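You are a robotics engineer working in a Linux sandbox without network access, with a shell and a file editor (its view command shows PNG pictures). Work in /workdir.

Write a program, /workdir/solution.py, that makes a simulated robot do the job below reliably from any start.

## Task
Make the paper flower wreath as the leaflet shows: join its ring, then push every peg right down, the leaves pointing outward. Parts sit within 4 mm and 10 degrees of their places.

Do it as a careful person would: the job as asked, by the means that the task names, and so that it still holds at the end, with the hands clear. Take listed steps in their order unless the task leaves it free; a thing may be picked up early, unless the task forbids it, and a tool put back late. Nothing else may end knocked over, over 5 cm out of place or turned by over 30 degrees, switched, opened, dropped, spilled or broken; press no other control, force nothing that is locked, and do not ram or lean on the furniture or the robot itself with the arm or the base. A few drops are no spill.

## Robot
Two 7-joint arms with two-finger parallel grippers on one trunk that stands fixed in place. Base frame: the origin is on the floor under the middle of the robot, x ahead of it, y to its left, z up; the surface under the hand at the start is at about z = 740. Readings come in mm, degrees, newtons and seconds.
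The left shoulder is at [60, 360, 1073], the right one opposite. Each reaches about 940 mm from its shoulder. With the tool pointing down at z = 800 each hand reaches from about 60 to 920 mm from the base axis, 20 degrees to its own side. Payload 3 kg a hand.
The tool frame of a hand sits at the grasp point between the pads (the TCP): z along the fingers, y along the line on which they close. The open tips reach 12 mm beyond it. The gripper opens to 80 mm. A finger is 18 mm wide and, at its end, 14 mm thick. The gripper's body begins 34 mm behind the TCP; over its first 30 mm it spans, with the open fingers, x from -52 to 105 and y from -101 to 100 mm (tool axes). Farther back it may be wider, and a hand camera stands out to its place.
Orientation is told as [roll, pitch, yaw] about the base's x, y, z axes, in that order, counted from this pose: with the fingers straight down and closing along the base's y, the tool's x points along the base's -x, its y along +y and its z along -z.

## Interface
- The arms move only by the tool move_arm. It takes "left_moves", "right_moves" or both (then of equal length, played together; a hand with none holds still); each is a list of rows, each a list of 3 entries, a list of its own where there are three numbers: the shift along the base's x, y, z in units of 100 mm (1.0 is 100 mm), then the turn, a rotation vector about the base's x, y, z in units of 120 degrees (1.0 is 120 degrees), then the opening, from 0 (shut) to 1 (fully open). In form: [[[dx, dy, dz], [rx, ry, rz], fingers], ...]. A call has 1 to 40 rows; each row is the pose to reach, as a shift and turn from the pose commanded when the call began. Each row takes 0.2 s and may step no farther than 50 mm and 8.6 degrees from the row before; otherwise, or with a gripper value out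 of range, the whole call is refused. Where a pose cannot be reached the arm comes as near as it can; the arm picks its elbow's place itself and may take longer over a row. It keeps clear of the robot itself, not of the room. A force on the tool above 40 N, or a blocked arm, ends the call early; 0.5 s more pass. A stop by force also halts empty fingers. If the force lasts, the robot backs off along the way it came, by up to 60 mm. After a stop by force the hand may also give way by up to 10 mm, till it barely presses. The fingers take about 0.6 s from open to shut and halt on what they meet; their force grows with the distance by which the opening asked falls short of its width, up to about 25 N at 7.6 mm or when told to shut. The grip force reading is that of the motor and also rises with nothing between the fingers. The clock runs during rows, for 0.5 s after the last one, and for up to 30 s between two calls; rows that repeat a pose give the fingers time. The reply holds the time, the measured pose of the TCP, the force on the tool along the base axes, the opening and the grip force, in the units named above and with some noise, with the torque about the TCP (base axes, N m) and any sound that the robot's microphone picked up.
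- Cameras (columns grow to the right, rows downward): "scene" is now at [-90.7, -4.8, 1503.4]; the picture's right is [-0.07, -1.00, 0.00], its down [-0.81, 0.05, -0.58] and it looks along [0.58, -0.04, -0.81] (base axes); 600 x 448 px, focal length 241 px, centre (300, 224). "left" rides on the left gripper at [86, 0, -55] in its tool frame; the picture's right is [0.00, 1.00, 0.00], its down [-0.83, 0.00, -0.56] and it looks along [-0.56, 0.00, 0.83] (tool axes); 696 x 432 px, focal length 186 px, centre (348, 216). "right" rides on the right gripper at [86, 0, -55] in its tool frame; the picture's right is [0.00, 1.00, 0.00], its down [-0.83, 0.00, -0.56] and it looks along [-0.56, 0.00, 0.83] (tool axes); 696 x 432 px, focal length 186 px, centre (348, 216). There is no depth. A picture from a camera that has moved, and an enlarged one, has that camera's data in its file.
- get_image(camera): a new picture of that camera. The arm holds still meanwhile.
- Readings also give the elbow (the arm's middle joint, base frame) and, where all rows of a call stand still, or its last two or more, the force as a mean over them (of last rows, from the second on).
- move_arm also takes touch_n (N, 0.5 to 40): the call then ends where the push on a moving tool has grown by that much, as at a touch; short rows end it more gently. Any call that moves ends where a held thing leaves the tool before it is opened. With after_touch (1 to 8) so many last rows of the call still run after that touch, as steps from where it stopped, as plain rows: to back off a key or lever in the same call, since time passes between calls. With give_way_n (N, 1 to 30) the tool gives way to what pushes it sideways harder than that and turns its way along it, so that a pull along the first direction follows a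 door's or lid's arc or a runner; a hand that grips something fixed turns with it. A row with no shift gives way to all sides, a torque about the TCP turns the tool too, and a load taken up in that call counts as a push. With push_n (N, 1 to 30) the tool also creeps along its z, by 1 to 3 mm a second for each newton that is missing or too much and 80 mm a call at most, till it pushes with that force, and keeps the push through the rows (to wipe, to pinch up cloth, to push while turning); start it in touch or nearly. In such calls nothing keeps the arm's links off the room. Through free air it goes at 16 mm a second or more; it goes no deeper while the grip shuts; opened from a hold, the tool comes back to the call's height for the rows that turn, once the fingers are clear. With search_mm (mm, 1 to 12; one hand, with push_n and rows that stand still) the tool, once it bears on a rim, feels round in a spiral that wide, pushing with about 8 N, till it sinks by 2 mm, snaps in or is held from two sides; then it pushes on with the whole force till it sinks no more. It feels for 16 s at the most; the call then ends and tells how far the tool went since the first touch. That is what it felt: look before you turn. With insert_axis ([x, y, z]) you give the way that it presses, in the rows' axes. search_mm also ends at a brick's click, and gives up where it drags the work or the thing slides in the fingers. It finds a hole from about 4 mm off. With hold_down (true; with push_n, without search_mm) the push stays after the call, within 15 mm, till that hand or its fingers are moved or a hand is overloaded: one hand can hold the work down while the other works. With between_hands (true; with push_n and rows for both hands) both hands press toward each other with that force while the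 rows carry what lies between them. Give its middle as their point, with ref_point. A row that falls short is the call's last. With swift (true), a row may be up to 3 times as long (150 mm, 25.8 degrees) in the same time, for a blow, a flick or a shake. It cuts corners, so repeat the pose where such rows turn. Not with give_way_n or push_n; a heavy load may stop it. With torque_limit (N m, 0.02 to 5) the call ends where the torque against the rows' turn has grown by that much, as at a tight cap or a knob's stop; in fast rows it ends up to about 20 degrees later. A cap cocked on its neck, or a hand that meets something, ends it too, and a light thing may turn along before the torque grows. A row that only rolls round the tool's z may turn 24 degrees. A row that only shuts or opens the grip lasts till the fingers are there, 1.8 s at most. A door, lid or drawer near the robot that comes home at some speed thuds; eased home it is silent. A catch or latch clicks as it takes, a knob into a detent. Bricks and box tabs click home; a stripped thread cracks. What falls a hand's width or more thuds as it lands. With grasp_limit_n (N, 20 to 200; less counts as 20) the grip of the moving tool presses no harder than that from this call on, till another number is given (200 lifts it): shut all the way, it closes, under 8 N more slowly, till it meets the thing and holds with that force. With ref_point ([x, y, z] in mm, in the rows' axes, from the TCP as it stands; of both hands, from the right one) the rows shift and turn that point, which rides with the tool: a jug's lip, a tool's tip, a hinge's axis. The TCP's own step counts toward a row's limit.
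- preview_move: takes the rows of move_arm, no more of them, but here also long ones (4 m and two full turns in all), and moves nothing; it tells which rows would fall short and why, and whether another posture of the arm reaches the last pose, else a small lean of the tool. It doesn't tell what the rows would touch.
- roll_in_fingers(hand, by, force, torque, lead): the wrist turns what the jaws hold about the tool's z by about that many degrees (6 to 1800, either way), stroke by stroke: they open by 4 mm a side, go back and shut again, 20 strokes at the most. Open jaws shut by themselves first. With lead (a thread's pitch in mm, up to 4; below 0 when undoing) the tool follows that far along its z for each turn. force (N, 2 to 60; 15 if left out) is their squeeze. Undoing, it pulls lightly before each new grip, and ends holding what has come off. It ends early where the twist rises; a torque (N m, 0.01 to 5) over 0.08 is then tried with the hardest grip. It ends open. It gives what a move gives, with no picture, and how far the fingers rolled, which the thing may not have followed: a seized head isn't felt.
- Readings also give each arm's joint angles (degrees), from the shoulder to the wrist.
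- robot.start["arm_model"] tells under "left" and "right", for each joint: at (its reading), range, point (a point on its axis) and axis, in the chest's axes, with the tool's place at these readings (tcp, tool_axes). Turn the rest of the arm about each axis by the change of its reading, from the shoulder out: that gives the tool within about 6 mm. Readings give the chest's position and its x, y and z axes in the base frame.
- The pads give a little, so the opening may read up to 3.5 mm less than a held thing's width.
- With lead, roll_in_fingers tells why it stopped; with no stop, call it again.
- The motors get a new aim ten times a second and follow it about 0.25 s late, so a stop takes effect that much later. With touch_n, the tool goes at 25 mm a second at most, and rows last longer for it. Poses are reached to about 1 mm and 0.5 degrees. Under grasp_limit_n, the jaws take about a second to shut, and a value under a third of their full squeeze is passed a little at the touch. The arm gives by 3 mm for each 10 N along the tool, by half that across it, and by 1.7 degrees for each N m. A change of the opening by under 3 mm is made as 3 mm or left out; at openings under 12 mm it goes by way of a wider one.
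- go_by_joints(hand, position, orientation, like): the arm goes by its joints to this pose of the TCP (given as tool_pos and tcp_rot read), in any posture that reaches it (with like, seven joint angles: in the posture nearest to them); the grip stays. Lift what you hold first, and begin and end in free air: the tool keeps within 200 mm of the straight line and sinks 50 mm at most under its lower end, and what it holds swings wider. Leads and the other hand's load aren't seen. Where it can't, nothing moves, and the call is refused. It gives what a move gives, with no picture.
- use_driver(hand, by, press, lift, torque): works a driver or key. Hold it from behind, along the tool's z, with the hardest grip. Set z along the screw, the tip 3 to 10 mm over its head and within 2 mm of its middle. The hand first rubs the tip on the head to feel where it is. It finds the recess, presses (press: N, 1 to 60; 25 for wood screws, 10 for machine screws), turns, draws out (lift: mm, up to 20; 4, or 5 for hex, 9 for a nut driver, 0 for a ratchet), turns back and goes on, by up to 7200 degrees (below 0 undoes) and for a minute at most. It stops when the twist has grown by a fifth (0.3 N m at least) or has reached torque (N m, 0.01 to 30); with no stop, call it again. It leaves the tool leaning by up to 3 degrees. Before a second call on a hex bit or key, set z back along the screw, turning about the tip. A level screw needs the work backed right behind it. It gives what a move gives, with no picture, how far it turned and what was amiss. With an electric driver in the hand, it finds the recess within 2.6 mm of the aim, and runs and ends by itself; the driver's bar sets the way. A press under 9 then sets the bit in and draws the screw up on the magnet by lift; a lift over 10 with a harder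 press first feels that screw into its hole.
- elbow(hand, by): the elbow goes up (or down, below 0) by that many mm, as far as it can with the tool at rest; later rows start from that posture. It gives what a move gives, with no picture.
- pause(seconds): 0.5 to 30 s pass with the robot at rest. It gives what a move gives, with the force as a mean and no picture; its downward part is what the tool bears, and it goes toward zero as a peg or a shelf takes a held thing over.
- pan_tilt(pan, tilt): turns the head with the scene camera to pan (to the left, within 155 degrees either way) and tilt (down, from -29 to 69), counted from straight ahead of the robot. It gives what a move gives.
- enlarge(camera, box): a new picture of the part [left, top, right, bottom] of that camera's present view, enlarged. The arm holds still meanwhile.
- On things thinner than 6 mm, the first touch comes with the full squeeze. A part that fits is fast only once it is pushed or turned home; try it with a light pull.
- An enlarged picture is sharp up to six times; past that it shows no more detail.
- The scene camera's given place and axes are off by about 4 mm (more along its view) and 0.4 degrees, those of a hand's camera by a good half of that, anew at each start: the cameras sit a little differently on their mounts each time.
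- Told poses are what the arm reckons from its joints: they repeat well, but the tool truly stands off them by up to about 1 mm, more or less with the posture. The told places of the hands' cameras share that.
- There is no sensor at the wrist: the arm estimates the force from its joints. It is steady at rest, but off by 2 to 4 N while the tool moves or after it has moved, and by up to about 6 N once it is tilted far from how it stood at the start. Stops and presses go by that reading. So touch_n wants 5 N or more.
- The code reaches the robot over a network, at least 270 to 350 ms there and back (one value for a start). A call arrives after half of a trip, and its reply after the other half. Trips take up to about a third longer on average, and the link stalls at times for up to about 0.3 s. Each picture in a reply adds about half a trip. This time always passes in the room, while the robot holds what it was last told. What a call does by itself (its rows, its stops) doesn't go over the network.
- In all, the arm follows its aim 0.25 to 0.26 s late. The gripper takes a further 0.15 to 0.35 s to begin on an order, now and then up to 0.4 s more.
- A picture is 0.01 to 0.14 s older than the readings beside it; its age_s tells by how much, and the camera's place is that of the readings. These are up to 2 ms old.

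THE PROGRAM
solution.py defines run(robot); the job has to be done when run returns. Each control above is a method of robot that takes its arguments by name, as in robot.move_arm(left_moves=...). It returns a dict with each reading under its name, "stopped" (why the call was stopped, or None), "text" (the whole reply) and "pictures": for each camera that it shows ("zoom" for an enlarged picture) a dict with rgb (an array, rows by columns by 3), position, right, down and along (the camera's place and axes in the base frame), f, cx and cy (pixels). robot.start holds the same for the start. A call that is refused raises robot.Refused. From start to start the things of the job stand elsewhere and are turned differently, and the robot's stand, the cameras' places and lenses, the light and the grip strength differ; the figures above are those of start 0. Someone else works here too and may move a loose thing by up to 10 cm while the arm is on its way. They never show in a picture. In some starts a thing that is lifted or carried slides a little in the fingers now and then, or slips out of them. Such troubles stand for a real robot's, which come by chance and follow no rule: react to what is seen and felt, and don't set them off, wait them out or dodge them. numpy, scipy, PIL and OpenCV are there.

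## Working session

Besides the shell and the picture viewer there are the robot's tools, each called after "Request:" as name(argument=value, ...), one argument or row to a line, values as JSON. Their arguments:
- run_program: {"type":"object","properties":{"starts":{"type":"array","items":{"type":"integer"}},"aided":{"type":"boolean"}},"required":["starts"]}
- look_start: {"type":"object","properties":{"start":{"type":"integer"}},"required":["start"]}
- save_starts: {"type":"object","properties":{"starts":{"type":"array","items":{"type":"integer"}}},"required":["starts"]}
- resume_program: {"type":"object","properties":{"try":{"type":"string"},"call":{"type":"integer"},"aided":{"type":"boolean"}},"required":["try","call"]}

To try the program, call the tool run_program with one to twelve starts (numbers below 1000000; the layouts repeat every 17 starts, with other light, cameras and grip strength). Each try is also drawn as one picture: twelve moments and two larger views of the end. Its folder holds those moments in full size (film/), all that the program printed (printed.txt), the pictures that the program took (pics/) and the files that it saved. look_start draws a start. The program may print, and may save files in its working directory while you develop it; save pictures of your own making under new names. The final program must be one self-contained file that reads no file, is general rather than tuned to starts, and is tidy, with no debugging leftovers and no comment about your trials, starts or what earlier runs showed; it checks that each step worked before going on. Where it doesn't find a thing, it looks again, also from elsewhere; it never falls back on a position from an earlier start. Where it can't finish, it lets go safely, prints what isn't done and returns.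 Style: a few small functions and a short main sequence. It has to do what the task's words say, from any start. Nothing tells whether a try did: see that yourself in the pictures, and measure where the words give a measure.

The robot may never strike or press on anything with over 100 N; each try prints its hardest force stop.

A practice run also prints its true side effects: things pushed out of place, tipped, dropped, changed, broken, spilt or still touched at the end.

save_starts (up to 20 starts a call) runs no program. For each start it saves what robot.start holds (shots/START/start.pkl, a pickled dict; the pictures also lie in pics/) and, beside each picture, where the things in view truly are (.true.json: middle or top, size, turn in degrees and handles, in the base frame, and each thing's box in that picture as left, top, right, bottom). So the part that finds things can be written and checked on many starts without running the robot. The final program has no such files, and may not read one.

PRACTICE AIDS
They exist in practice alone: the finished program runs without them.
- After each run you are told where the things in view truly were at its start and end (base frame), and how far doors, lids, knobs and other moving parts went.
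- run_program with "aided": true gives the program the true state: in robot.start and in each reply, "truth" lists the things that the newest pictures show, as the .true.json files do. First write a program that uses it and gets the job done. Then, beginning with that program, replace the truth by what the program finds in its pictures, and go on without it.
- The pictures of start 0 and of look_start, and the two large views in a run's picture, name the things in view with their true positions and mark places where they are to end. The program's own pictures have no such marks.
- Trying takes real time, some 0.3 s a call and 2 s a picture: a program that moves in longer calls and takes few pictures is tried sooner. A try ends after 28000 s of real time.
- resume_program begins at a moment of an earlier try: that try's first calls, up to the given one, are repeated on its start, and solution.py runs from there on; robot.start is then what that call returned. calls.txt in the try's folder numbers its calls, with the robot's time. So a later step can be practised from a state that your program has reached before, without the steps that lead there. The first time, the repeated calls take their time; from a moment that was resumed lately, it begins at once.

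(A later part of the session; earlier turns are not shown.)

Request:
run_program(
  starts=[0,1,2,3,4,5,6,7,8,9,10,11],
)

```text
start 0: the program ran to its end; ended at 10 s after 10 calls; force stops 0; side effects: none; picture: runs/007_start0/film.png
truly, at the start (base frame, mm): wreath arc middle [325.0, -320.0, 758.0], turned -90.0 degrees; wreath arc middle [400.0, -320.0, 758.0], turned -90.0 degrees; wreath arc middle [475.0, -320.0, 758.0], turned -90.0 degrees; leaf sprig middle [571.0, 356.0, 764.0], turned 101.0 degrees; leaf sprig middle [660.0, 307.0, 749.0], turned 176.0 degrees; leaf sprig middle [621.0, -183.0, 754.0], turned -25.0 degrees; leaf sprig middle [580.0, -438.0, 754.0], turned -175.0 degrees; paper zinnia middle [325.0, 340.0, 772.0], turned -90.0 degrees; paper marigold middle [325.0, 262.0, 772.0], turned -90.0 degrees; paper zinnia middle [403.0, 340.0, 772.0], turned -90.0 degrees; paper marigold middle [325.0, 184.0, 772.0], turned -90.0 degrees; paper zinnia middle [403.0, 184.0, 772.0], turned -90.0 degrees; paper marigold middle [403.0, 262.0, 772.0], turned -90.0 degrees; paper zinnia middle [481.0, 262.0, 772.0], turned -90.0 degrees; paper marigold middle [300.0, 71.0, 771.0], turned -49.0 degrees; ribbon bow middle [487.0, 381.0, 766.0], turned -107.0 degrees
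truly, at the end (base frame, mm): wreath arc middle [325.0, -320.0, 758.0], turned -90.0 degrees; wreath arc middle [400.0, -320.0, 758.0], turned -90.0 degrees; wreath arc middle [475.0, -320.0, 758.0], turned -90.0 degrees; leaf sprig middle [571.0, 356.0, 764.0], turned 101.0 degrees; leaf sprig middle [660.0, 307.0, 749.0], turned 176.0 degrees; leaf sprig middle [621.0, -183.0, 754.0], turned -25.0 degrees; leaf sprig middle [580.0, -438.0, 754.0], turned -175.0 degrees; paper zinnia middle [325.0, 340.0, 772.0], turned -90.0 degrees; paper marigold middle [325.0, 262.0, 772.0], turned -90.0 degrees; paper zinnia middle [403.0, 340.0, 772.0], turned -90.0 degrees; paper marigold middle [325.0, 184.0, 772.0], turned -90.0 degrees; paper zinnia middle [403.0, 184.0, 772.0], turned -90.0 degrees; paper marigold middle [403.0, 262.0, 772.0], turned -90.0 degrees; paper zinnia middle [481.0, 262.0, 772.0], turned -90.0 degrees; paper marigold middle [300.0, 71.0, 771.0], turned -49.0 degrees; ribbon bow middle [487.0, 381.0, 766.0], turned -107.0 degrees
{'stopped': None, 'text': 'every row is in reach', 'every row is in reach': '', 'pictures': {}}
{'stopped': None, 'text': 'right hand would fall short: row 2 (row 2: the arm is stretched; short by 316.0 mm and 0.0 degrees; no clear posture reaches the last pose from here)', 'right hand would fall short': 'row 2 (row 2: the arm is stretched; short by 316.0 mm and 0.0 degrees; no clear posture reaches the last pose from here)', 'pictures': {}}
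{'stopped': None, 'text': 'every row is in reach', 'every row is in reach': '', 'pictures': {}}
t: 6.4
left_tool_pos: [379.5, 359.7, 1219.8]
left_tcp_rot: [0.0, 0.0, 0.0]
left_contact_force: [1.9, -0.3, -0.3]
left_wrist_torque: [-0.15, 0.3, 0.07]
left_finger_gap: 79.9
left_gripper_force: 0.0
left_joint angles: [3.5, -43.1, -2.3, 135.4, -1.6, 87.7, 1.8]
left_elbow: [-95.1, 372.9, 1360.1]
right_tool_pos: [379.8, -330.2, 1219.8]
right_tcp_rot: [0.0, 0.0, 0.0]
right_contact_force: [-2.3, 1.1, 0.1]
right_wrist_torque: [-0.09, -0.21, 0.07]
right_finger_gap: 79.9
right_gripper_force: 0.1
right_joint angles: [20.8, -43.7, -10.4, 135.1, -7.2, 88.1, 13.5]
right_elbow: [-83.9, -431.0, 1358.0]
chest position: [0.1, 0.1, 1073.0]
chest axes: [[1.0, 0.0, 0.0], [0.0, 1.0, 0.0], [0.0, 0.0, 1.0]]
head pan, tilt: [-0.1, 50.0]

start 1: the program ran to its end; ended at 9 s after 7 calls; force stops 0; side effects: none; picture: runs/007_start1/film.png
truly, at the start (base frame, mm): wreath arc middle [325.0, -320.0, 758.0], turned -90.0 degrees; wreath arc middle [400.0, -320.0, 758.0], turned -90.0 degrees; wreath arc middle [475.0, -320.0, 758.0], turned -90.0 degrees; leaf sprig middle [560.0, 324.0, 764.0], turned 57.0 degrees; leaf sprig middle [739.0, 342.0, 749.0], turned 8.0 degrees; leaf sprig middle [619.0, -237.0, 760.0], turned 177.0 degrees; leaf sprig middle [590.0, -404.0, 758.0], turned -158.0 degrees; paper zinnia middle [295.0, 373.0, 766.0], turned -157.0 degrees; paper marigold middle [325.0, 262.0, 772.0], turned -90.0 degrees; paper zinnia middle [403.0, 340.0, 772.0], turned -90.0 degrees; paper marigold middle [351.0, 168.0, 771.0], turned 148.0 degrees; paper zinnia middle [297.0, 75.0, 771.0], turned 35.0 degrees; paper marigold middle [403.0, 262.0,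 772.0], turned -90.0 degrees; paper zinnia middle [481.0, 262.0, 772.0], turned -90.0 degrees; paper marigold middle [443.0, 166.0, 771.0], turned -136.0 degrees; ribbon bow middle [481.0, 340.0, 767.0], turned -90.0 degrees
truly, at the end (base frame, mm): wreath arc middle [325.0, -320.0, 758.0], turned -90.0 degrees; wreath arc middle [400.0, -320.0, 758.0], turned -90.0 degrees; wreath arc middle [475.0, -320.0, 758.0], turned -90.0 degrees; leaf sprig middle [560.0, 324.0, 764.0], turned 57.0 degrees; leaf sprig middle [739.0, 342.0, 749.0], turned 8.0 degrees; leaf sprig middle [619.0, -237.0, 760.0], turned 177.0 degrees; leaf sprig middle [590.0, -404.0, 758.0], turned -158.0 degrees; paper zinnia middle [295.0, 373.0, 766.0], turned -157.0 degrees; paper marigold middle [325.0, 262.0, 772.0], turned -90.0 degrees; paper zinnia middle [403.0, 340.0, 772.0], turned -90.0 degrees; paper marigold middle [351.0, 168.0, 771.0], turned 148.0 degrees; paper zinnia middle [297.0, 75.0, 771.0], turned 35.0 degrees; paper marigold middle [403.0, 262.0, 772.0], turned -90.0 degrees; paper zinnia middle [481.0, 262.0, 772.0], turned -90.0 degrees; paper marigold middle [443.0, 166.0, 771.0], turned -136.0 degrees; ribbon bow middle [481.0, 340.0, 767.0], turned -90.0 degrees

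start 2: the program ran to its end; ended at 9 s after 7 calls; force stops 0; side effects: none; picture: runs/007_start2/film.png
truly, at the start (base frame, mm): wreath arc middle [325.0, -170.0, 758.0], turned -90.0 degrees; wreath arc middle [400.0, -170.0, 758.0], turned -90.0 degrees; wreath arc middle [475.0, -170.0, 758.0], turned -90.0 degrees; leaf sprig middle [580.0, 441.0, 758.0], turned 21.0 degrees; leaf sprig middle [788.0, 394.0, 749.0], turned 60.0 degrees; leaf sprig middle [621.0, -101.0, 753.0], turned 113.0 degrees; leaf sprig middle [609.0, -232.0, 758.0], turned 75.0 degrees; paper zinnia middle [325.0, 490.0, 772.0], turned -90.0 degrees; paper marigold middle [325.0, 412.0, 772.0], turned -90.0 degrees; paper zinnia middle [403.0, 490.0, 772.0], turned -90.0 degrees; paper marigold middle [311.0, 34.0, 771.0], turned 41.0 degrees; paper zinnia middle [294.0, 169.0, 771.0], turned 76.0 degrees; paper marigold middle [403.0, 412.0, 772.0], turned -90.0 degrees; paper zinnia middle [316.0, 279.0, 771.0], turned -115.0 degrees; paper marigold middle [441.0, 338.0, 771.0], turned 26.0 degrees; ribbon bow middle [480.0, 529.0, 766.0], turned -16.0 degrees
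truly, at the end (base frame, mm): wreath arc middle [325.0, -170.0, 758.0], turned -90.0 degrees; wreath arc middle [400.0, -170.0, 758.0], turned -90.0 degrees; wreath arc middle [475.0, -170.0, 758.0], turned -90.0 degrees; leaf sprig middle [580.0, 441.0, 758.0], turned 21.0 degrees; leaf sprig middle [788.0, 394.0, 749.0], turned 60.0 degrees; leaf sprig middle [621.0, -101.0, 753.0], turned 113.0 degrees; leaf sprig middle [609.0, -232.0, 758.0], turned 75.0 degrees; paper zinnia middle [325.0, 490.0, 772.0], turned -90.0 degrees; paper marigold middle [325.0, 412.0, 772.0], turned -90.0 degrees; paper zinnia middle [403.0, 490.0, 772.0], turned -90.0 degrees; paper marigold middle [311.0, 34.0, 771.0], turned 41.0 degrees; paper zinnia middle [294.0, 169.0, 771.0], turned 76.0 degrees; paper marigold middle [403.0, 412.0, 772.0], turned -90.0 degrees; paper zinnia middle [316.0, 279.0, 771.0], turned -115.0 degrees; paper marigold middle [441.0, 338.0, 771.0], turned 26.0 degrees; ribbon bow middle [480.0, 529.0, 766.0], turned -16.0 degrees

start 3: the program ran to its end; ended at 9 s after 7 calls; force stops 0; side effects: none; picture: runs/007_start3/film.png
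truly, at the start (base frame, mm): wreath arc middle [375.0, -270.0, 758.0], turned -90.0 degrees; wreath arc middle [450.0, -270.0, 758.0], turned -90.0 degrees; wreath arc middle [525.0, -270.0, 758.0], turned -90.0 degrees; leaf sprig middle [693.0, 346.0, 749.0], turned 84.0 degrees; leaf sprig middle [672.0, 232.0, 753.0], turned 114.0 degrees; leaf sprig middle [619.0, -188.0, 764.0], turned -11.0 degrees; leaf sprig middle [654.0, -316.0, 761.0], turned 167.0 degrees; paper zinnia middle [377.0, 487.0, 762.0], turned -141.0 degrees; paper marigold middle [355.0, 322.0, 771.0], turned -54.0 degrees; paper zinnia middle [453.0, 390.0, 772.0], turned -90.0 degrees; paper marigold middle [417.0, 28.0, 771.0], turned -132.0 degrees; paper zinnia middle [392.0, 142.0, 771.0], turned 128.0 degrees; paper marigold middle [453.0, 312.0, 772.0], turned -90.0 degrees; paper zinnia middle [531.0, 312.0, 772.0], turned -90.0 degrees; paper marigold middle [531.0, 234.0, 772.0], turned -90.0 degrees; ribbon bow middle [375.0, 234.0, 768.0], turned -67.0 degrees
truly, at the end (base frame, mm): wreath arc middle [375.0, -270.0, 758.0], turned -90.0 degrees; wreath arc middle [450.0, -270.0, 758.0], turned -90.0 degrees; wreath arc middle [525.0, -270.0, 758.0], turned -90.0 degrees; leaf sprig middle [693.0, 346.0, 749.0], turned 84.0 degrees; leaf sprig middle [672.0, 232.0, 753.0], turned 114.0 degrees; leaf sprig middle [619.0, -188.0, 764.0], turned -11.0 degrees; leaf sprig middle [654.0, -316.0, 761.0], turned 167.0 degrees; paper zinnia middle [377.0, 487.0, 762.0], turned -141.0 degrees; paper marigold middle [355.0, 322.0, 771.0], turned -54.0 degrees; paper zinnia middle [453.0, 390.0, 772.0], turned -90.0 degrees; paper marigold middle [417.0, 28.0, 771.0], turned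 -132.0 degrees; paper zinnia middle [392.0, 142.0, 771.0], turned 128.0 degrees; paper marigold middle [453.0, 312.0, 772.0], turned -90.0 degrees; paper zinnia middle [531.0, 312.0, 772.0], turned -90.0 degrees; paper marigold middle [531.0, 234.0, 772.0], turned -90.0 degrees; ribbon bow middle [375.0, 234.0, 768.0], turned -67.0 degrees

start 4: the program ran to its end; ended at 9 s after 7 calls; force stops 0; side effects: none; picture: runs/007_start4/film.png
truly, at the start (base frame, mm): wreath arc middle [426.0, -269.0, 758.0], turned -90.0 degrees; wreath arc middle [501.0, -269.0, 758.0], turned -90.0 degrees; wreath arc middle [576.0, -269.0, 758.0], turned -90.0 degrees; leaf sprig middle [707.0, 415.0, 764.0], turned 160.0 degrees; leaf sprig middle [712.0, 285.0, 755.0], turned 58.0 degrees; leaf sprig middle [677.0, -159.0, 760.0], turned 162.0 degrees; leaf sprig middle [672.0, -330.0, 765.0], turned -90.0 degrees; paper zinnia middle [425.0, 390.0, 772.0], turned -90.0 degrees; paper marigold middle [425.0, 312.0, 772.0], turned -90.0 degrees; paper zinnia middle [503.0, 390.0, 772.0], turned -90.0 degrees; paper marigold middle [389.0, 222.0, 771.0], turned -66.0 degrees; paper zinnia middle [469.0, 200.0, 771.0], turned 78.0 degrees; paper marigold middle [503.0, 312.0, 772.0], turned -90.0 degrees; paper zinnia middle [404.0, 89.0, 771.0], turned -157.0 degrees; paper marigold middle [581.0, 234.0, 772.0], turned -90.0 degrees; ribbon bow middle [607.0, 386.0, 765.0], turned -159.0 degrees
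truly, at the end (base frame, mm): wreath arc middle [426.0, -269.0, 758.0], turned -90.0 degrees; wreath arc middle [501.0, -269.0, 758.0], turned -90.0 degrees; wreath arc middle [576.0, -269.0, 758.0], turned -90.0 degrees; leaf sprig middle [707.0, 415.0, 764.0], turned 160.0 degrees; leaf sprig middle [712.0, 285.0, 755.0], turned 58.0 degrees; leaf sprig middle [677.0, -159.0, 760.0], turned 162.0 degrees; leaf sprig middle [672.0, -330.0, 765.0], turned -90.0 degrees; paper zinnia middle [425.0, 390.0, 772.0], turned -90.0 degrees; paper marigold middle [425.0, 312.0, 772.0], turned -90.0 degrees; paper zinnia middle [503.0, 390.0, 772.0], turned -90.0 degrees; paper marigold middle [389.0, 222.0, 771.0], turned -66.0 degrees; paper zinnia middle [469.0, 200.0, 771.0], turned 78.0 degrees; paper marigold middle [503.0, 312.0, 772.0], turned -90.0 degrees; paper zinnia middle [404.0, 89.0, 771.0], turned -157.0 degrees; paper marigold middle [581.0, 234.0, 772.0], turned -90.0 degrees; ribbon bow middle [607.0, 386.0, 765.0], turned -159.0 degrees

start 5: the program ran to its end; ended at 9 s after 7 calls; force stops 0; side effects: none; picture: runs/007_start5/film.png
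truly, at the start (base frame, mm): wreath arc middle [326.0, -269.0, 758.0], turned -90.0 degrees; wreath arc middle [401.0, -269.0, 758.0], turned -90.0 degrees; wreath arc middle [476.0, -269.0, 758.0], turned -90.0 degrees; leaf sprig middle [568.0, 337.0, 758.0], turned -161.0 degrees; leaf sprig middle [573.0, 242.0, 758.0], turned -176.0 degrees; leaf sprig middle [624.0, -212.0, 754.0], turned -58.0 degrees; leaf sprig middle [632.0, -317.0, 754.0], turned -3.0 degrees; paper zinnia middle [325.0, 390.0, 772.0], turned -90.0 degrees; paper marigold middle [325.0, 312.0, 772.0], turned -90.0 degrees; paper zinnia middle [403.0, 390.0, 772.0], turned -90.0 degrees; paper marigold middle [409.0, -86.0, 771.0], turned -53.0 degrees; paper zinnia middle [372.0, 63.0, 771.0], turned -102.0 degrees; paper marigold middle [403.0, 312.0, 772.0], turned -90.0 degrees; paper zinnia middle [481.0, 312.0, 772.0], turned -90.0 degrees; paper marigold middle [304.0, 160.0, 771.0], turned 14.0 degrees; ribbon bow middle [481.0, 390.0, 767.0], turned -90.0 degrees
truly, at the end (base frame, mm): wreath arc middle [326.0, -269.0, 758.0], turned -90.0 degrees; wreath arc middle [401.0, -269.0, 758.0], turned -90.0 degrees; wreath arc middle [476.0, -269.0, 758.0], turned -90.0 degrees; leaf sprig middle [568.0, 337.0, 758.0], turned -161.0 degrees; leaf sprig middle [573.0, 242.0, 758.0], turned -176.0 degrees; leaf sprig middle [624.0, -212.0, 754.0], turned -58.0 degrees; leaf sprig middle [632.0, -317.0, 754.0], turned -3.0 degrees; paper zinnia middle [325.0, 390.0, 772.0], turned -90.0 degrees; paper marigold middle [325.0, 312.0, 772.0], turned -90.0 degrees; paper zinnia middle [403.0, 390.0, 772.0], turned -90.0 degrees; paper marigold middle [409.0, -86.0, 771.0], turned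 -53.0 degrees; paper zinnia middle [372.0, 63.0, 771.0], turned -102.0 degrees; paper marigold middle [403.0, 312.0, 772.0], turned -90.0 degrees; paper zinnia middle [481.0, 312.0, 772.0], turned -90.0 degrees; paper marigold middle [304.0, 160.0, 771.0], turned 14.0 degrees; ribbon bow middle [481.0, 390.0, 767.0], turned -90.0 degrees

start 6: the program ran to its end; ended at 9 s after 7 calls; force stops 0; side effects: none; picture: runs/007_start6/film.png
truly, at the start (base frame, mm): wreath arc middle [525.0, -319.0, 758.0], turned -90.0 degrees; wreath arc middle [600.0, -320.0, 758.0], turned -90.0 degrees; wreath arc middle [675.0, -320.0, 758.0], turned -90.0 degrees; leaf sprig middle [772.0, 317.0, 765.0], turned -90.0 degrees; leaf sprig middle [764.0, 129.0, 758.0], turned -19.0 degrees; leaf sprig middle [790.0, -191.0, 758.0], turned 38.0 degrees; leaf sprig middle [806.0, -355.0, 758.0], turned 65.0 degrees; paper zinnia middle [494.0, 335.0, 771.0], turned 149.0 degrees; paper marigold middle [525.0, 262.0, 772.0], turned -90.0 degrees; paper zinnia middle [603.0, 340.0, 772.0], turned -90.0 degrees; paper marigold middle [622.0, -112.0, 771.0], turned 72.0 degrees; paper zinnia middle [511.0, -61.0, 771.0], turned -101.0 degrees; paper marigold middle [603.0, 262.0, 772.0], turned -90.0 degrees; paper zinnia middle [681.0, 262.0, 772.0], turned -90.0 degrees; paper marigold middle [534.0, 75.0, 771.0], turned -123.0 degrees; ribbon bow middle [726.0, 365.0, 760.0], turned 92.0 degrees
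truly, at the end (base frame, mm): wreath arc middle [525.0, -319.0, 758.0], turned -90.0 degrees; wreath arc middle [600.0, -320.0, 758.0], turned -90.0 degrees; wreath arc middle [675.0, -320.0, 758.0], turned -90.0 degrees; leaf sprig middle [772.0, 317.0, 765.0], turned -90.0 degrees; leaf sprig middle [764.0, 129.0, 758.0], turned -19.0 degrees; leaf sprig middle [790.0, -191.0, 758.0], turned 38.0 degrees; leaf sprig middle [806.0, -355.0, 758.0], turned 65.0 degrees; paper zinnia middle [494.0, 335.0, 771.0], turned 149.0 degrees; paper marigold middle [525.0, 262.0, 772.0], turned -90.0 degrees; paper zinnia middle [603.0, 340.0, 772.0], turned -90.0 degrees; paper marigold middle [622.0, -112.0, 771.0], turned 72.0 degrees; paper zinnia middle [511.0, -61.0, 771.0], turned -101.0 degrees; paper marigold middle [603.0, 262.0, 772.0], turned -90.0 degrees; paper zinnia middle [681.0, 262.0, 772.0], turned -90.0 degrees; paper marigold middle [534.0, 75.0, 771.0], turned -123.0 degrees; ribbon bow middle [726.0, 365.0, 760.0], turned 92.0 degrees

start 7: the program ran to its end; ended at 8 s after 7 calls; force stops 0; side effects: none; picture: runs/007_start7/film.png
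truly, at the start (base frame, mm): wreath arc middle [376.0, -319.0, 758.0], turned -90.0 degrees; wreath arc middle [451.0, -319.0, 758.0], turned -90.0 degrees; wreath arc middle [526.0, -319.0, 758.0], turned -90.0 degrees; leaf sprig middle [695.0, 347.0, 753.0], turned 51.0 degrees; leaf sprig middle [570.0, 125.0, 758.0], turned 64.0 degrees; leaf sprig middle [838.0, -308.0, 749.0], turned 5.0 degrees; leaf sprig middle [608.0, -385.0, 758.0], turned -47.0 degrees; paper zinnia middle [375.0, 340.0, 772.0], turned -90.0 degrees; paper marigold middle [375.0, 262.0, 772.0], turned -90.0 degrees; paper zinnia middle [453.0, 340.0, 772.0], turned -90.0 degrees; paper marigold middle [369.0, -51.0, 771.0], turned 89.0 degrees; paper zinnia middle [453.0, 184.0, 772.0], turned -90.0 degrees; paper marigold middle [453.0, 262.0, 772.0], turned -90.0 degrees; paper zinnia middle [531.0, 262.0, 772.0], turned -90.0 degrees; paper marigold middle [387.0, 101.0, 771.0], turned -125.0 degrees; ribbon bow middle [531.0, 340.0, 767.0], turned -90.0 degrees
truly, at the end (base frame, mm): wreath arc middle [376.0, -319.0, 758.0], turned -90.0 degrees; wreath arc middle [451.0, -319.0, 758.0], turned -90.0 degrees; wreath arc middle [526.0, -319.0, 758.0], turned -90.0 degrees; leaf sprig middle [695.0, 347.0, 753.0], turned 51.0 degrees; leaf sprig middle [570.0, 125.0, 758.0], turned 64.0 degrees; leaf sprig middle [838.0, -308.0, 749.0], turned 5.0 degrees; leaf sprig middle [608.0, -385.0, 758.0], turned -47.0 degrees; paper zinnia middle [375.0, 340.0, 772.0], turned -90.0 degrees; paper marigold middle [375.0, 262.0, 772.0], turned -90.0 degrees; paper zinnia middle [453.0, 340.0, 772.0], turned -90.0 degrees; paper marigold middle [369.0, -51.0, 771.0], turned 89.0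 degrees; paper zinnia middle [453.0, 184.0, 772.0], turned -90.0 degrees; paper marigold middle [453.0, 262.0, 772.0], turned -90.0 degrees; paper zinnia middle [531.0, 262.0, 772.0], turned -90.0 degrees; paper marigold middle [387.0, 101.0, 771.0], turned -125.0 degrees; ribbon bow middle [531.0, 340.0, 767.0], turned -90.0 degrees

start 8: the program ran to its end; ended at 10 s after 7 calls; force stops 0; side effects: none; picture: runs/007_start8/film.png
truly, at the start (base frame, mm): wreath arc middle [325.0, -170.0, 758.0], turned -90.0 degrees; wreath arc middle [400.0, -170.0, 758.0], turned -90.0 degrees; wreath arc middle [490.0, -201.0, 758.0], turned -91.0 degrees; leaf sprig middle [550.0, 513.0, 760.0], turned 55.0 degrees; leaf sprig middle [593.0, 312.0, 758.0], turned 39.0 degrees; leaf sprig middle [504.0, -17.0, 758.0], turned -154.0 degrees; leaf sprig middle [572.0, -230.0, 765.0], turned -90.0 degrees; paper zinnia middle [325.0, 490.0, 772.0], turned -90.0 degrees; paper marigold middle [325.0, 412.0, 772.0], turned -90.0 degrees; paper zinnia middle [403.0, 490.0, 772.0], turned -90.0 degrees; paper marigold middle [369.0, 46.0, 771.0], turned -50.0 degrees; paper zinnia middle [363.0, 328.0, 771.0], turned 10.0 degrees; paper marigold middle [403.0, 412.0, 772.0], turned -90.0 degrees; paper zinnia middle [481.0, 412.0, 772.0], turned -90.0 degrees; paper marigold middle [481.0, 334.0, 772.0], turned -90.0 degrees; ribbon bow middle [334.0, 236.0, 766.0], turned 134.0 degrees
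truly, at the end (base frame, mm): wreath arc middle [325.0, -170.0, 758.0], turned -90.0 degrees; wreath arc middle [400.0, -170.0, 758.0], turned -90.0 degrees; wreath arc middle [490.0, -201.0, 758.0], turned -91.0 degrees; leaf sprig middle [550.0, 513.0, 760.0], turned 55.0 degrees; leaf sprig middle [593.0, 312.0, 758.0], turned 39.0 degrees; leaf sprig middle [504.0, -17.0, 758.0], turned -154.0 degrees; leaf sprig middle [572.0, -230.0, 765.0], turned -90.0 degrees; paper zinnia middle [325.0, 490.0, 772.0], turned -90.0 degrees; paper marigold middle [325.0, 412.0, 772.0], turned -90.0 degrees; paper zinnia middle [403.0, 490.0, 772.0], turned -90.0 degrees; paper marigold middle [369.0, 46.0, 771.0], turned -50.0 degrees; paper zinnia middle [363.0, 328.0, 771.0], turned 10.0 degrees; paper marigold middle [403.0, 412.0, 772.0], turned -90.0 degrees; paper zinnia middle [481.0, 412.0, 772.0], turned -90.0 degrees; paper marigold middle [481.0, 334.0, 772.0], turned -90.0 degrees; ribbon bow middle [334.0, 236.0, 766.0], turned 134.0 degrees

start 9: the program ran to its end; ended at 9 s after 7 calls; force stops 0; side effects: none; picture: runs/007_start9/film.png
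truly, at the start (base frame, mm): wreath arc middle [475.0, -269.0, 758.0], turned -90.0 degrees; wreath arc middle [550.0, -270.0, 758.0], turned -90.0 degrees; wreath arc middle [625.0, -270.0, 758.0], turned -90.0 degrees; leaf sprig middle [722.0, 367.0, 765.0], turned -90.0 degrees; leaf sprig middle [889.0, 322.0, 749.0], turned -166.0 degrees; leaf sprig middle [754.0, -123.0, 758.0], turned 103.0 degrees; leaf sprig middle [756.0, -314.0, 759.0], turned 17.0 degrees; paper zinnia middle [475.0, 390.0, 772.0], turned -90.0 degrees; paper marigold middle [475.0, 312.0, 772.0], turned -90.0 degrees; paper zinnia middle [553.0, 390.0, 772.0], turned -90.0 degrees; paper marigold middle [453.0, 153.0, 771.0], turned -98.0 degrees; paper zinnia middle [513.0, -55.0, 771.0], turned 123.0 degrees; paper marigold middle [553.0, 312.0, 772.0], turned -90.0 degrees; paper zinnia middle [631.0, 312.0, 772.0], turned -90.0 degrees; paper marigold middle [647.0, 159.0, 771.0], turned -69.0 degrees; ribbon bow middle [631.0, 390.0, 767.0], turned -90.0 degrees
truly, at the end (base frame, mm): wreath arc middle [475.0, -269.0, 758.0], turned -90.0 degrees; wreath arc middle [550.0, -270.0, 758.0], turned -90.0 degrees; wreath arc middle [625.0, -270.0, 758.0], turned -90.0 degrees; leaf sprig middle [722.0, 367.0, 765.0], turned -90.0 degrees; leaf sprig middle [889.0, 322.0, 749.0], turned -166.0 degrees; leaf sprig middle [754.0, -123.0, 758.0], turned 103.0 degrees; leaf sprig middle [756.0, -314.0, 759.0], turned 17.0 degrees; paper zinnia middle [475.0, 390.0, 772.0], turned -90.0 degrees; paper marigold middle [475.0, 312.0, 772.0], turned -90.0 degrees; paper zinnia middle [553.0, 390.0, 772.0], turned -90.0 degrees; paper marigold middle [453.0, 153.0, 771.0], turned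 -98.0 degrees; paper zinnia middle [513.0, -55.0, 771.0], turned 123.0 degrees; paper marigold middle [553.0, 312.0, 772.0], turned -90.0 degrees; paper zinnia middle [631.0, 312.0, 772.0], turned -90.0 degrees; paper marigold middle [647.0, 159.0, 771.0], turned -69.0 degrees; ribbon bow middle [631.0, 390.0, 767.0], turned -90.0 degrees

start 10: the program ran to its end; ended at 10 s after 7 calls; force stops 0; side effects: none; picture: runs/007_start10/film.png
truly, at the start (base frame, mm): wreath arc middle [426.0, -269.0, 758.0], turned -90.0 degrees; wreath arc middle [501.0, -269.0, 758.0], turned -90.0 degrees; wreath arc middle [576.0, -269.0, 758.0], turned -90.0 degrees; leaf sprig middle [719.0, 389.0, 753.0], turned 146.0 degrees; leaf sprig middle [704.0, 193.0, 758.0], turned 87.0 degrees; leaf sprig middle [854.0, -337.0, 749.0], turned 43.0 degrees; leaf sprig middle [686.0, -372.0, 753.0], turned 66.0 degrees; paper zinnia middle [395.0, 412.0, 771.0], turned 155.0 degrees; paper marigold middle [425.0, 312.0, 772.0], turned -90.0 degrees; paper zinnia middle [503.0, 390.0, 772.0], turned -90.0 degrees; paper marigold middle [411.0, -51.0, 771.0], turned 157.0 degrees; paper zinnia middle [473.0, 75.0, 771.0], turned 125.0 degrees; paper marigold middle [503.0, 312.0, 772.0], turned -90.0 degrees; paper zinnia middle [581.0, 312.0, 772.0], turned -90.0 degrees; paper marigold middle [386.0, 47.0, 771.0], turned 139.0 degrees; ribbon bow middle [581.0, 390.0, 767.0], turned -90.0 degrees
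truly, at the end (base frame, mm): wreath arc middle [426.0, -269.0, 758.0], turned -90.0 degrees; wreath arc middle [501.0, -269.0, 758.0], turned -90.0 degrees; wreath arc middle [576.0, -269.0, 758.0], turned -90.0 degrees; leaf sprig middle [719.0, 389.0, 753.0], turned 146.0 degrees; leaf sprig middle [704.0, 193.0, 758.0], turned 87.0 degrees; leaf sprig middle [854.0, -337.0, 749.0], turned 43.0 degrees; leaf sprig middle [686.0, -372.0, 753.0], turned 66.0 degrees; paper zinnia middle [395.0, 412.0, 771.0], turned 155.0 degrees; paper marigold middle [425.0, 312.0, 772.0], turned -90.0 degrees; paper zinnia middle [503.0, 390.0, 772.0], turned -90.0 degrees; paper marigold middle [411.0, -51.0, 771.0], turned 157.0 degrees; paper zinnia middle [473.0, 75.0, 771.0], turned 125.0 degrees; paper marigold middle [503.0, 312.0, 772.0], turned -90.0 degrees; paper zinnia middle [581.0, 312.0, 772.0], turned -90.0 degrees; paper marigold middle [386.0, 47.0, 771.0], turned 139.0 degrees; ribbon bow middle [581.0, 390.0, 767.0], turned -90.0 degrees

start 11: the program ran to its end; ended at 9 s after 7 calls; force stops 0; side effects: none; picture: runs/007_start11/film.png
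truly, at the start (base frame, mm): wreath arc middle [375.0, -320.0, 758.0], turned -90.0 degrees; wreath arc middle [450.0, -320.0, 758.0], turned -90.0 degrees; wreath arc middle [525.0, -320.0, 758.0], turned -90.0 degrees; leaf sprig middle [706.0, 311.0, 749.0], turned 47.0 degrees; leaf sprig middle [653.0, 172.0, 758.0], turned 90.0 degrees; leaf sprig middle [636.0, -177.0, 758.0], turned 134.0 degrees; leaf sprig middle [622.0, -380.0, 765.0], turned -90.0 degrees; paper zinnia middle [347.0, 333.0, 771.0], turned -150.0 degrees; paper marigold middle [345.0, 254.0, 771.0], turned -121.0 degrees; paper zinnia middle [453.0, 340.0, 772.0], turned -90.0 degrees; paper marigold middle [338.0, 54.0, 771.0], turned 13.0 degrees; paper zinnia middle [347.0, -38.0, 771.0], turned 56.0 degrees; paper marigold middle [453.0, 262.0, 772.0], turned -90.0 degrees; paper zinnia middle [531.0, 262.0, 772.0], turned -90.0 degrees; paper marigold middle [425.0, 80.0, 771.0], turned 99.0 degrees; ribbon bow middle [531.0, 340.0, 767.0], turned -90.0 degrees
truly, at the end (base frame, mm): wreath arc middle [375.0, -320.0, 758.0], turned -90.0 degrees; wreath arc middle [450.0, -320.0, 758.0], turned -90.0 degrees; wreath arc middle [525.0, -320.0, 758.0], turned -90.0 degrees; leaf sprig middle [706.0, 311.0, 749.0], turned 47.0 degrees; leaf sprig middle [653.0, 172.0, 758.0], turned 90.0 degrees; leaf sprig middle [636.0, -177.0, 758.0], turned 134.0 degrees; leaf sprig middle [622.0, -380.0, 765.0], turned -90.0 degrees; paper zinnia middle [347.0, 333.0, 771.0], turned -150.0 degrees; paper marigold middle [345.0, 254.0, 771.0], turned -121.0 degrees; paper zinnia middle [453.0, 340.0, 772.0], turned -90.0 degrees; paper marigold middle [338.0, 54.0, 771.0], turned 13.0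 degrees; paper zinnia middle [347.0, -38.0, 771.0], turned 56.0 degrees; paper marigold middle [453.0, 262.0, 772.0], turned -90.0 degrees; paper zinnia middle [531.0, 262.0, 772.0], turned -90.0 degrees; paper marigold middle [425.0, 80.0, 771.0], turned 99.0 degrees; ribbon bow middle [531.0, 340.0, 767.0], turned -90.0 degrees
```

Request:
run_program(
  starts=[12,13,14,15,16],
)

```text
start 12: the program ran to its end; ended at 9 s after 7 calls; force stops 0; side effects: none; picture: runs/008_start12/film.png
truly, at the start (base frame, mm): wreath arc middle [376.0, -319.0, 758.0], turned -90.0 degrees; wreath arc middle [451.0, -319.0, 758.0], turned -90.0 degrees; wreath arc middle [526.0, -319.0, 758.0], turned -90.0 degrees; leaf sprig middle [659.0, 325.0, 755.0], turned 36.0 degrees; leaf sprig middle [688.0, 235.0, 754.0], turned 0.0 degrees; leaf sprig middle [624.0, -183.0, 758.0], turned -5.0 degrees; leaf sprig middle [623.0, -407.0, 758.0], turned -114.0 degrees; paper zinnia middle [375.0, 340.0, 772.0], turned -90.0 degrees; paper marigold middle [375.0, 262.0, 772.0], turned -90.0 degrees; paper zinnia middle [453.0, 340.0, 772.0], turned -90.0 degrees; paper marigold middle [400.0, 97.0, 771.0], turned 38.0 degrees; paper zinnia middle [453.0, 184.0, 772.0], turned -90.0 degrees; paper marigold middle [453.0, 262.0, 772.0], turned -91.0 degrees; paper zinnia middle [498.0, 242.0, 766.0], turned -11.0 degrees; paper marigold middle [556.0, 146.0, 766.0], turned -73.0 degrees; ribbon bow middle [531.0, 340.0, 767.0], turned -90.0 degrees
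truly, at the end (base frame, mm): wreath arc middle [376.0, -319.0, 758.0], turned -90.0 degrees; wreath arc middle [451.0, -319.0, 758.0], turned -90.0 degrees; wreath arc middle [526.0, -319.0, 758.0], turned -90.0 degrees; leaf sprig middle [659.0, 325.0, 755.0], turned 36.0 degrees; leaf sprig middle [688.0, 235.0, 754.0], turned 0.0 degrees; leaf sprig middle [624.0, -183.0, 758.0], turned -5.0 degrees; leaf sprig middle [623.0, -407.0, 758.0], turned -114.0 degrees; paper zinnia middle [375.0, 340.0, 772.0], turned -90.0 degrees; paper marigold middle [375.0, 262.0, 772.0], turned -90.0 degrees; paper zinnia middle [453.0, 340.0, 772.0], turned -90.0 degrees; paper marigold middle [400.0, 97.0, 771.0], turned 38.0 degrees; paper zinnia middle [453.0, 184.0, 772.0], turned -90.0 degrees; paper marigold middle [453.0, 262.0, 772.0], turned -91.0 degrees; paper zinnia middle [498.0, 242.0, 766.0], turned -11.0 degrees; paper marigold middle [556.0, 146.0, 766.0], turned -73.0 degrees; ribbon bow middle [531.0, 340.0, 767.0], turned -90.0 degrees

start 13: the program ran to its end; ended at 9 s after 7 calls; force stops 0; side effects: none; picture: runs/008_start13/film.png
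truly, at the start (base frame, mm): wreath arc middle [326.0, -319.0, 758.0], turned -90.0 degrees; wreath arc middle [401.0, -319.0, 758.0], turned -90.0 degrees; wreath arc middle [476.0, -319.0, 758.0], turned -90.0 degrees; leaf sprig middle [611.0, 287.0, 758.0], turned -74.0 degrees; leaf sprig middle [607.0, 185.0, 758.0], turned 111.0 degrees; leaf sprig middle [624.0, -239.0, 753.0], turned 176.0 degrees; leaf sprig middle [603.0, -390.0, 753.0], turned -145.0 degrees; paper zinnia middle [302.0, 354.0, 771.0], turned -33.0 degrees; paper marigold middle [325.0, 262.0, 772.0], turned -90.0 degrees; paper zinnia middle [403.0, 340.0, 772.0], turned -90.0 degrees; paper marigold middle [342.0, 127.0, 771.0], turned 1.0 degrees; paper zinnia middle [321.0, 50.0, 771.0], turned -12.0 degrees; paper marigold middle [403.0, 262.0, 772.0], turned -90.0 degrees; paper zinnia middle [481.0, 262.0, 772.0], turned -90.0 degrees; paper marigold middle [490.0, 99.0, 771.0], turned 100.0 degrees; ribbon bow middle [494.0, 415.0, 750.0], turned -170.0 degrees
truly, at the end (base frame, mm): wreath arc middle [326.0, -319.0, 758.0], turned -90.0 degrees; wreath arc middle [401.0, -319.0, 758.0], turned -90.0 degrees; wreath arc middle [476.0, -319.0, 758.0], turned -90.0 degrees; leaf sprig middle [611.0, 287.0, 758.0], turned -74.0 degrees; leaf sprig middle [607.0, 185.0, 758.0], turned 111.0 degrees; leaf sprig middle [624.0, -239.0, 753.0], turned 176.0 degrees; leaf sprig middle [603.0, -390.0, 753.0], turned -145.0 degrees; paper zinnia middle [302.0, 354.0, 771.0], turned -33.0 degrees; paper marigold middle [325.0, 262.0, 772.0], turned -90.0 degrees; paper zinnia middle [403.0, 340.0, 772.0], turned -90.0 degrees; paper marigold middle [342.0, 127.0, 771.0], turned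 1.0 degrees; paper zinnia middle [321.0, 50.0, 771.0], turned -12.0 degrees; paper marigold middle [403.0, 262.0, 772.0], turned -90.0 degrees; paper zinnia middle [481.0, 262.0, 772.0], turned -90.0 degrees; paper marigold middle [490.0, 99.0, 771.0], turned 100.0 degrees; ribbon bow middle [494.0, 415.0, 750.0], turned -170.0 degrees

start 14: the program ran to its end; ended at 9 s after 7 calls; force stops 0; side effects: none; picture: runs/008_start14/film.png
truly, at the start (base frame, mm): wreath arc middle [425.0, -169.0, 758.0], turned -90.0 degrees; wreath arc middle [500.0, -169.0, 758.0], turned -90.0 degrees; wreath arc middle [575.0, -169.0, 758.0], turned -90.0 degrees; leaf sprig middle [644.0, 503.0, 760.0], turned 62.0 degrees; leaf sprig middle [758.0, 380.0, 749.0], turned -2.0 degrees; leaf sprig middle [712.0, -61.0, 753.0], turned 125.0 degrees; leaf sprig middle [697.0, -245.0, 758.0], turned 85.0 degrees; paper zinnia middle [425.0, 490.0, 772.0], turned -90.0 degrees; paper marigold middle [425.0, 412.0, 772.0], turned -90.0 degrees; paper zinnia middle [503.0, 490.0, 772.0], turned -90.0 degrees; paper marigold middle [460.0, 275.0, 771.0], turned -38.0 degrees; paper zinnia middle [506.0, 45.0, 771.0], turned 146.0 degrees; paper marigold middle [503.0, 412.0, 772.0], turned -90.0 degrees; paper zinnia middle [581.0, 412.0, 772.0], turned -90.0 degrees; paper marigold middle [612.0, 345.0, 766.0], turned -29.0 degrees; ribbon bow middle [581.0, 490.0, 767.0], turned -90.0 degrees
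truly, at the end (base frame, mm): wreath arc middle [425.0, -169.0, 758.0], turned -90.0 degrees; wreath arc middle [500.0, -169.0, 758.0], turned -90.0 degrees; wreath arc middle [575.0, -169.0, 758.0], turned -90.0 degrees; leaf sprig middle [644.0, 503.0, 760.0], turned 62.0 degrees; leaf sprig middle [758.0, 380.0, 749.0], turned -2.0 degrees; leaf sprig middle [712.0, -61.0, 753.0], turned 125.0 degrees; leaf sprig middle [697.0, -245.0, 758.0], turned 85.0 degrees; paper zinnia middle [425.0, 490.0, 772.0], turned -90.0 degrees; paper marigold middle [425.0, 412.0, 772.0], turned -90.0 degrees; paper zinnia middle [503.0, 490.0, 772.0], turned -90.0 degrees; paper marigold middle [460.0, 275.0, 771.0], turned -38.0 degrees; paper zinnia middle [506.0, 45.0, 771.0], turned 146.0 degrees; paper marigold middle [503.0, 412.0, 772.0], turned -90.0 degrees; paper zinnia middle [581.0, 412.0, 772.0], turned -90.0 degrees; paper marigold middle [612.0, 345.0, 766.0], turned -29.0 degrees; ribbon bow middle [581.0, 490.0, 767.0], turned -90.0 degrees

start 15: the program ran to its end; ended at 9 s after 7 calls; force stops 0; side effects: none; picture: runs/008_start15/film.png
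truly, at the start (base frame, mm): wreath arc middle [376.0, -219.0, 758.0], turned -90.0 degrees; wreath arc middle [451.0, -219.0, 758.0], turned -90.0 degrees; wreath arc middle [525.0, -219.0, 758.0], turned -90.0 degrees; leaf sprig middle [667.0, 423.0, 758.0], turned -86.0 degrees; leaf sprig middle [617.0, 324.0, 764.0], turned 3.0 degrees; leaf sprig middle [662.0, -173.0, 754.0], turned 43.0 degrees; leaf sprig middle [622.0, -280.0, 765.0], turned -90.0 degrees; paper zinnia middle [375.0, 440.0, 772.0], turned -90.0 degrees; paper marigold middle [375.0, 362.0, 772.0], turned -90.0 degrees; paper zinnia middle [453.0, 440.0, 772.0], turned -90.0 degrees; paper marigold middle [373.0, 150.0, 771.0], turned 169.0 degrees; paper zinnia middle [397.0, 67.0, 771.0], turned 155.0 degrees; paper marigold middle [453.0, 362.0, 772.0], turned -90.0 degrees; paper zinnia middle [531.0, 362.0, 772.0], turned -90.0 degrees; paper marigold middle [416.0, 250.0, 771.0], turned -24.0 degrees; ribbon bow middle [561.0, 437.0, 759.0], turned -86.0 degrees
truly, at the end (base frame, mm): wreath arc middle [376.0, -219.0, 758.0], turned -90.0 degrees; wreath arc middle [451.0, -219.0, 758.0], turned -90.0 degrees; wreath arc middle [525.0, -219.0, 758.0], turned -90.0 degrees; leaf sprig middle [667.0, 423.0, 758.0], turned -86.0 degrees; leaf sprig middle [617.0, 324.0, 764.0], turned 3.0 degrees; leaf sprig middle [662.0, -173.0, 754.0], turned 43.0 degrees; leaf sprig middle [622.0, -280.0, 765.0], turned -90.0 degrees; paper zinnia middle [375.0, 440.0, 772.0], turned -90.0 degrees; paper marigold middle [375.0, 362.0, 772.0], turned -90.0 degrees; paper zinnia middle [453.0, 440.0, 772.0], turned -90.0 degrees; paper marigold middle [373.0, 150.0, 771.0], turned 169.0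 degrees; paper zinnia middle [397.0, 67.0, 771.0], turned 155.0 degrees; paper marigold middle [453.0, 362.0, 772.0], turned -90.0 degrees; paper zinnia middle [531.0, 362.0, 772.0], turned -90.0 degrees; paper marigold middle [416.0, 250.0, 771.0], turned -24.0 degrees; ribbon bow middle [561.0, 437.0, 759.0], turned -86.0 degrees

start 16: the program ran to its end; ended at 8 s after 7 calls; force stops 0; side effects: none; picture: runs/008_start16/film.png
truly, at the start (base frame, mm): wreath arc middle [425.0, -319.0, 758.0], turned -90.0 degrees; wreath arc middle [500.0, -319.0, 758.0], turned -90.0 degrees; wreath arc middle [575.0, -320.0, 758.0], turned -90.0 degrees; leaf sprig middle [672.0, 358.0, 764.0], turned -110.0 degrees; leaf sprig middle [681.0, 136.0, 758.0], turned -123.0 degrees; leaf sprig middle [675.0, -212.0, 764.0], turned -100.0 degrees; leaf sprig middle [714.0, -413.0, 756.0], turned -81.0 degrees; paper zinnia middle [402.0, 330.0, 771.0], turned -17.0 degrees; paper marigold middle [425.0, 262.0, 772.0], turned -90.0 degrees; paper zinnia middle [503.0, 340.0, 772.0], turned -90.0 degrees; paper marigold middle [438.0, 151.0, 771.0], turned 149.0 degrees; paper zinnia middle [477.0, 70.0, 771.0], turned 80.0 degrees; paper marigold middle [503.0, 262.0, 772.0], turned -90.0 degrees; paper zinnia middle [581.0, 262.0, 772.0], turned -90.0 degrees; paper marigold middle [581.0, 184.0, 772.0], turned -90.0 degrees; ribbon bow middle [579.0, 374.0, 766.0], turned -148.0 degrees
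truly, at the end (base frame, mm): wreath arc middle [425.0, -319.0, 758.0], turned -90.0 degrees; wreath arc middle [500.0, -319.0, 758.0], turned -90.0 degrees; wreath arc middle [575.0, -320.0, 758.0], turned -90.0 degrees; leaf sprig middle [672.0, 358.0, 764.0], turned -110.0 degrees; leaf sprig middle [681.0, 136.0, 758.0], turned -123.0 degrees; leaf sprig middle [675.0, -212.0, 764.0], turned -100.0 degrees; leaf sprig middle [714.0, -413.0, 756.0], turned -81.0 degrees; paper zinnia middle [402.0, 330.0, 771.0], turned -17.0 degrees; paper marigold middle [425.0, 262.0, 772.0], turned -90.0 degrees; paper zinnia middle [503.0, 340.0, 772.0], turned -90.0 degrees; paper marigold middle [438.0, 151.0, 771.0], turned 149.0 degrees; paper zinnia middle [477.0, 70.0, 771.0], turned 80.0 degrees; paper marigold middle [503.0, 262.0, 772.0], turned -90.0 degrees; paper zinnia middle [581.0, 262.0, 772.0], turned -90.0 degrees; paper marigold middle [581.0, 184.0, 772.0], turned -90.0 degrees; ribbon bow middle [579.0, 374.0, 766.0], turned -148.0 degrees
```

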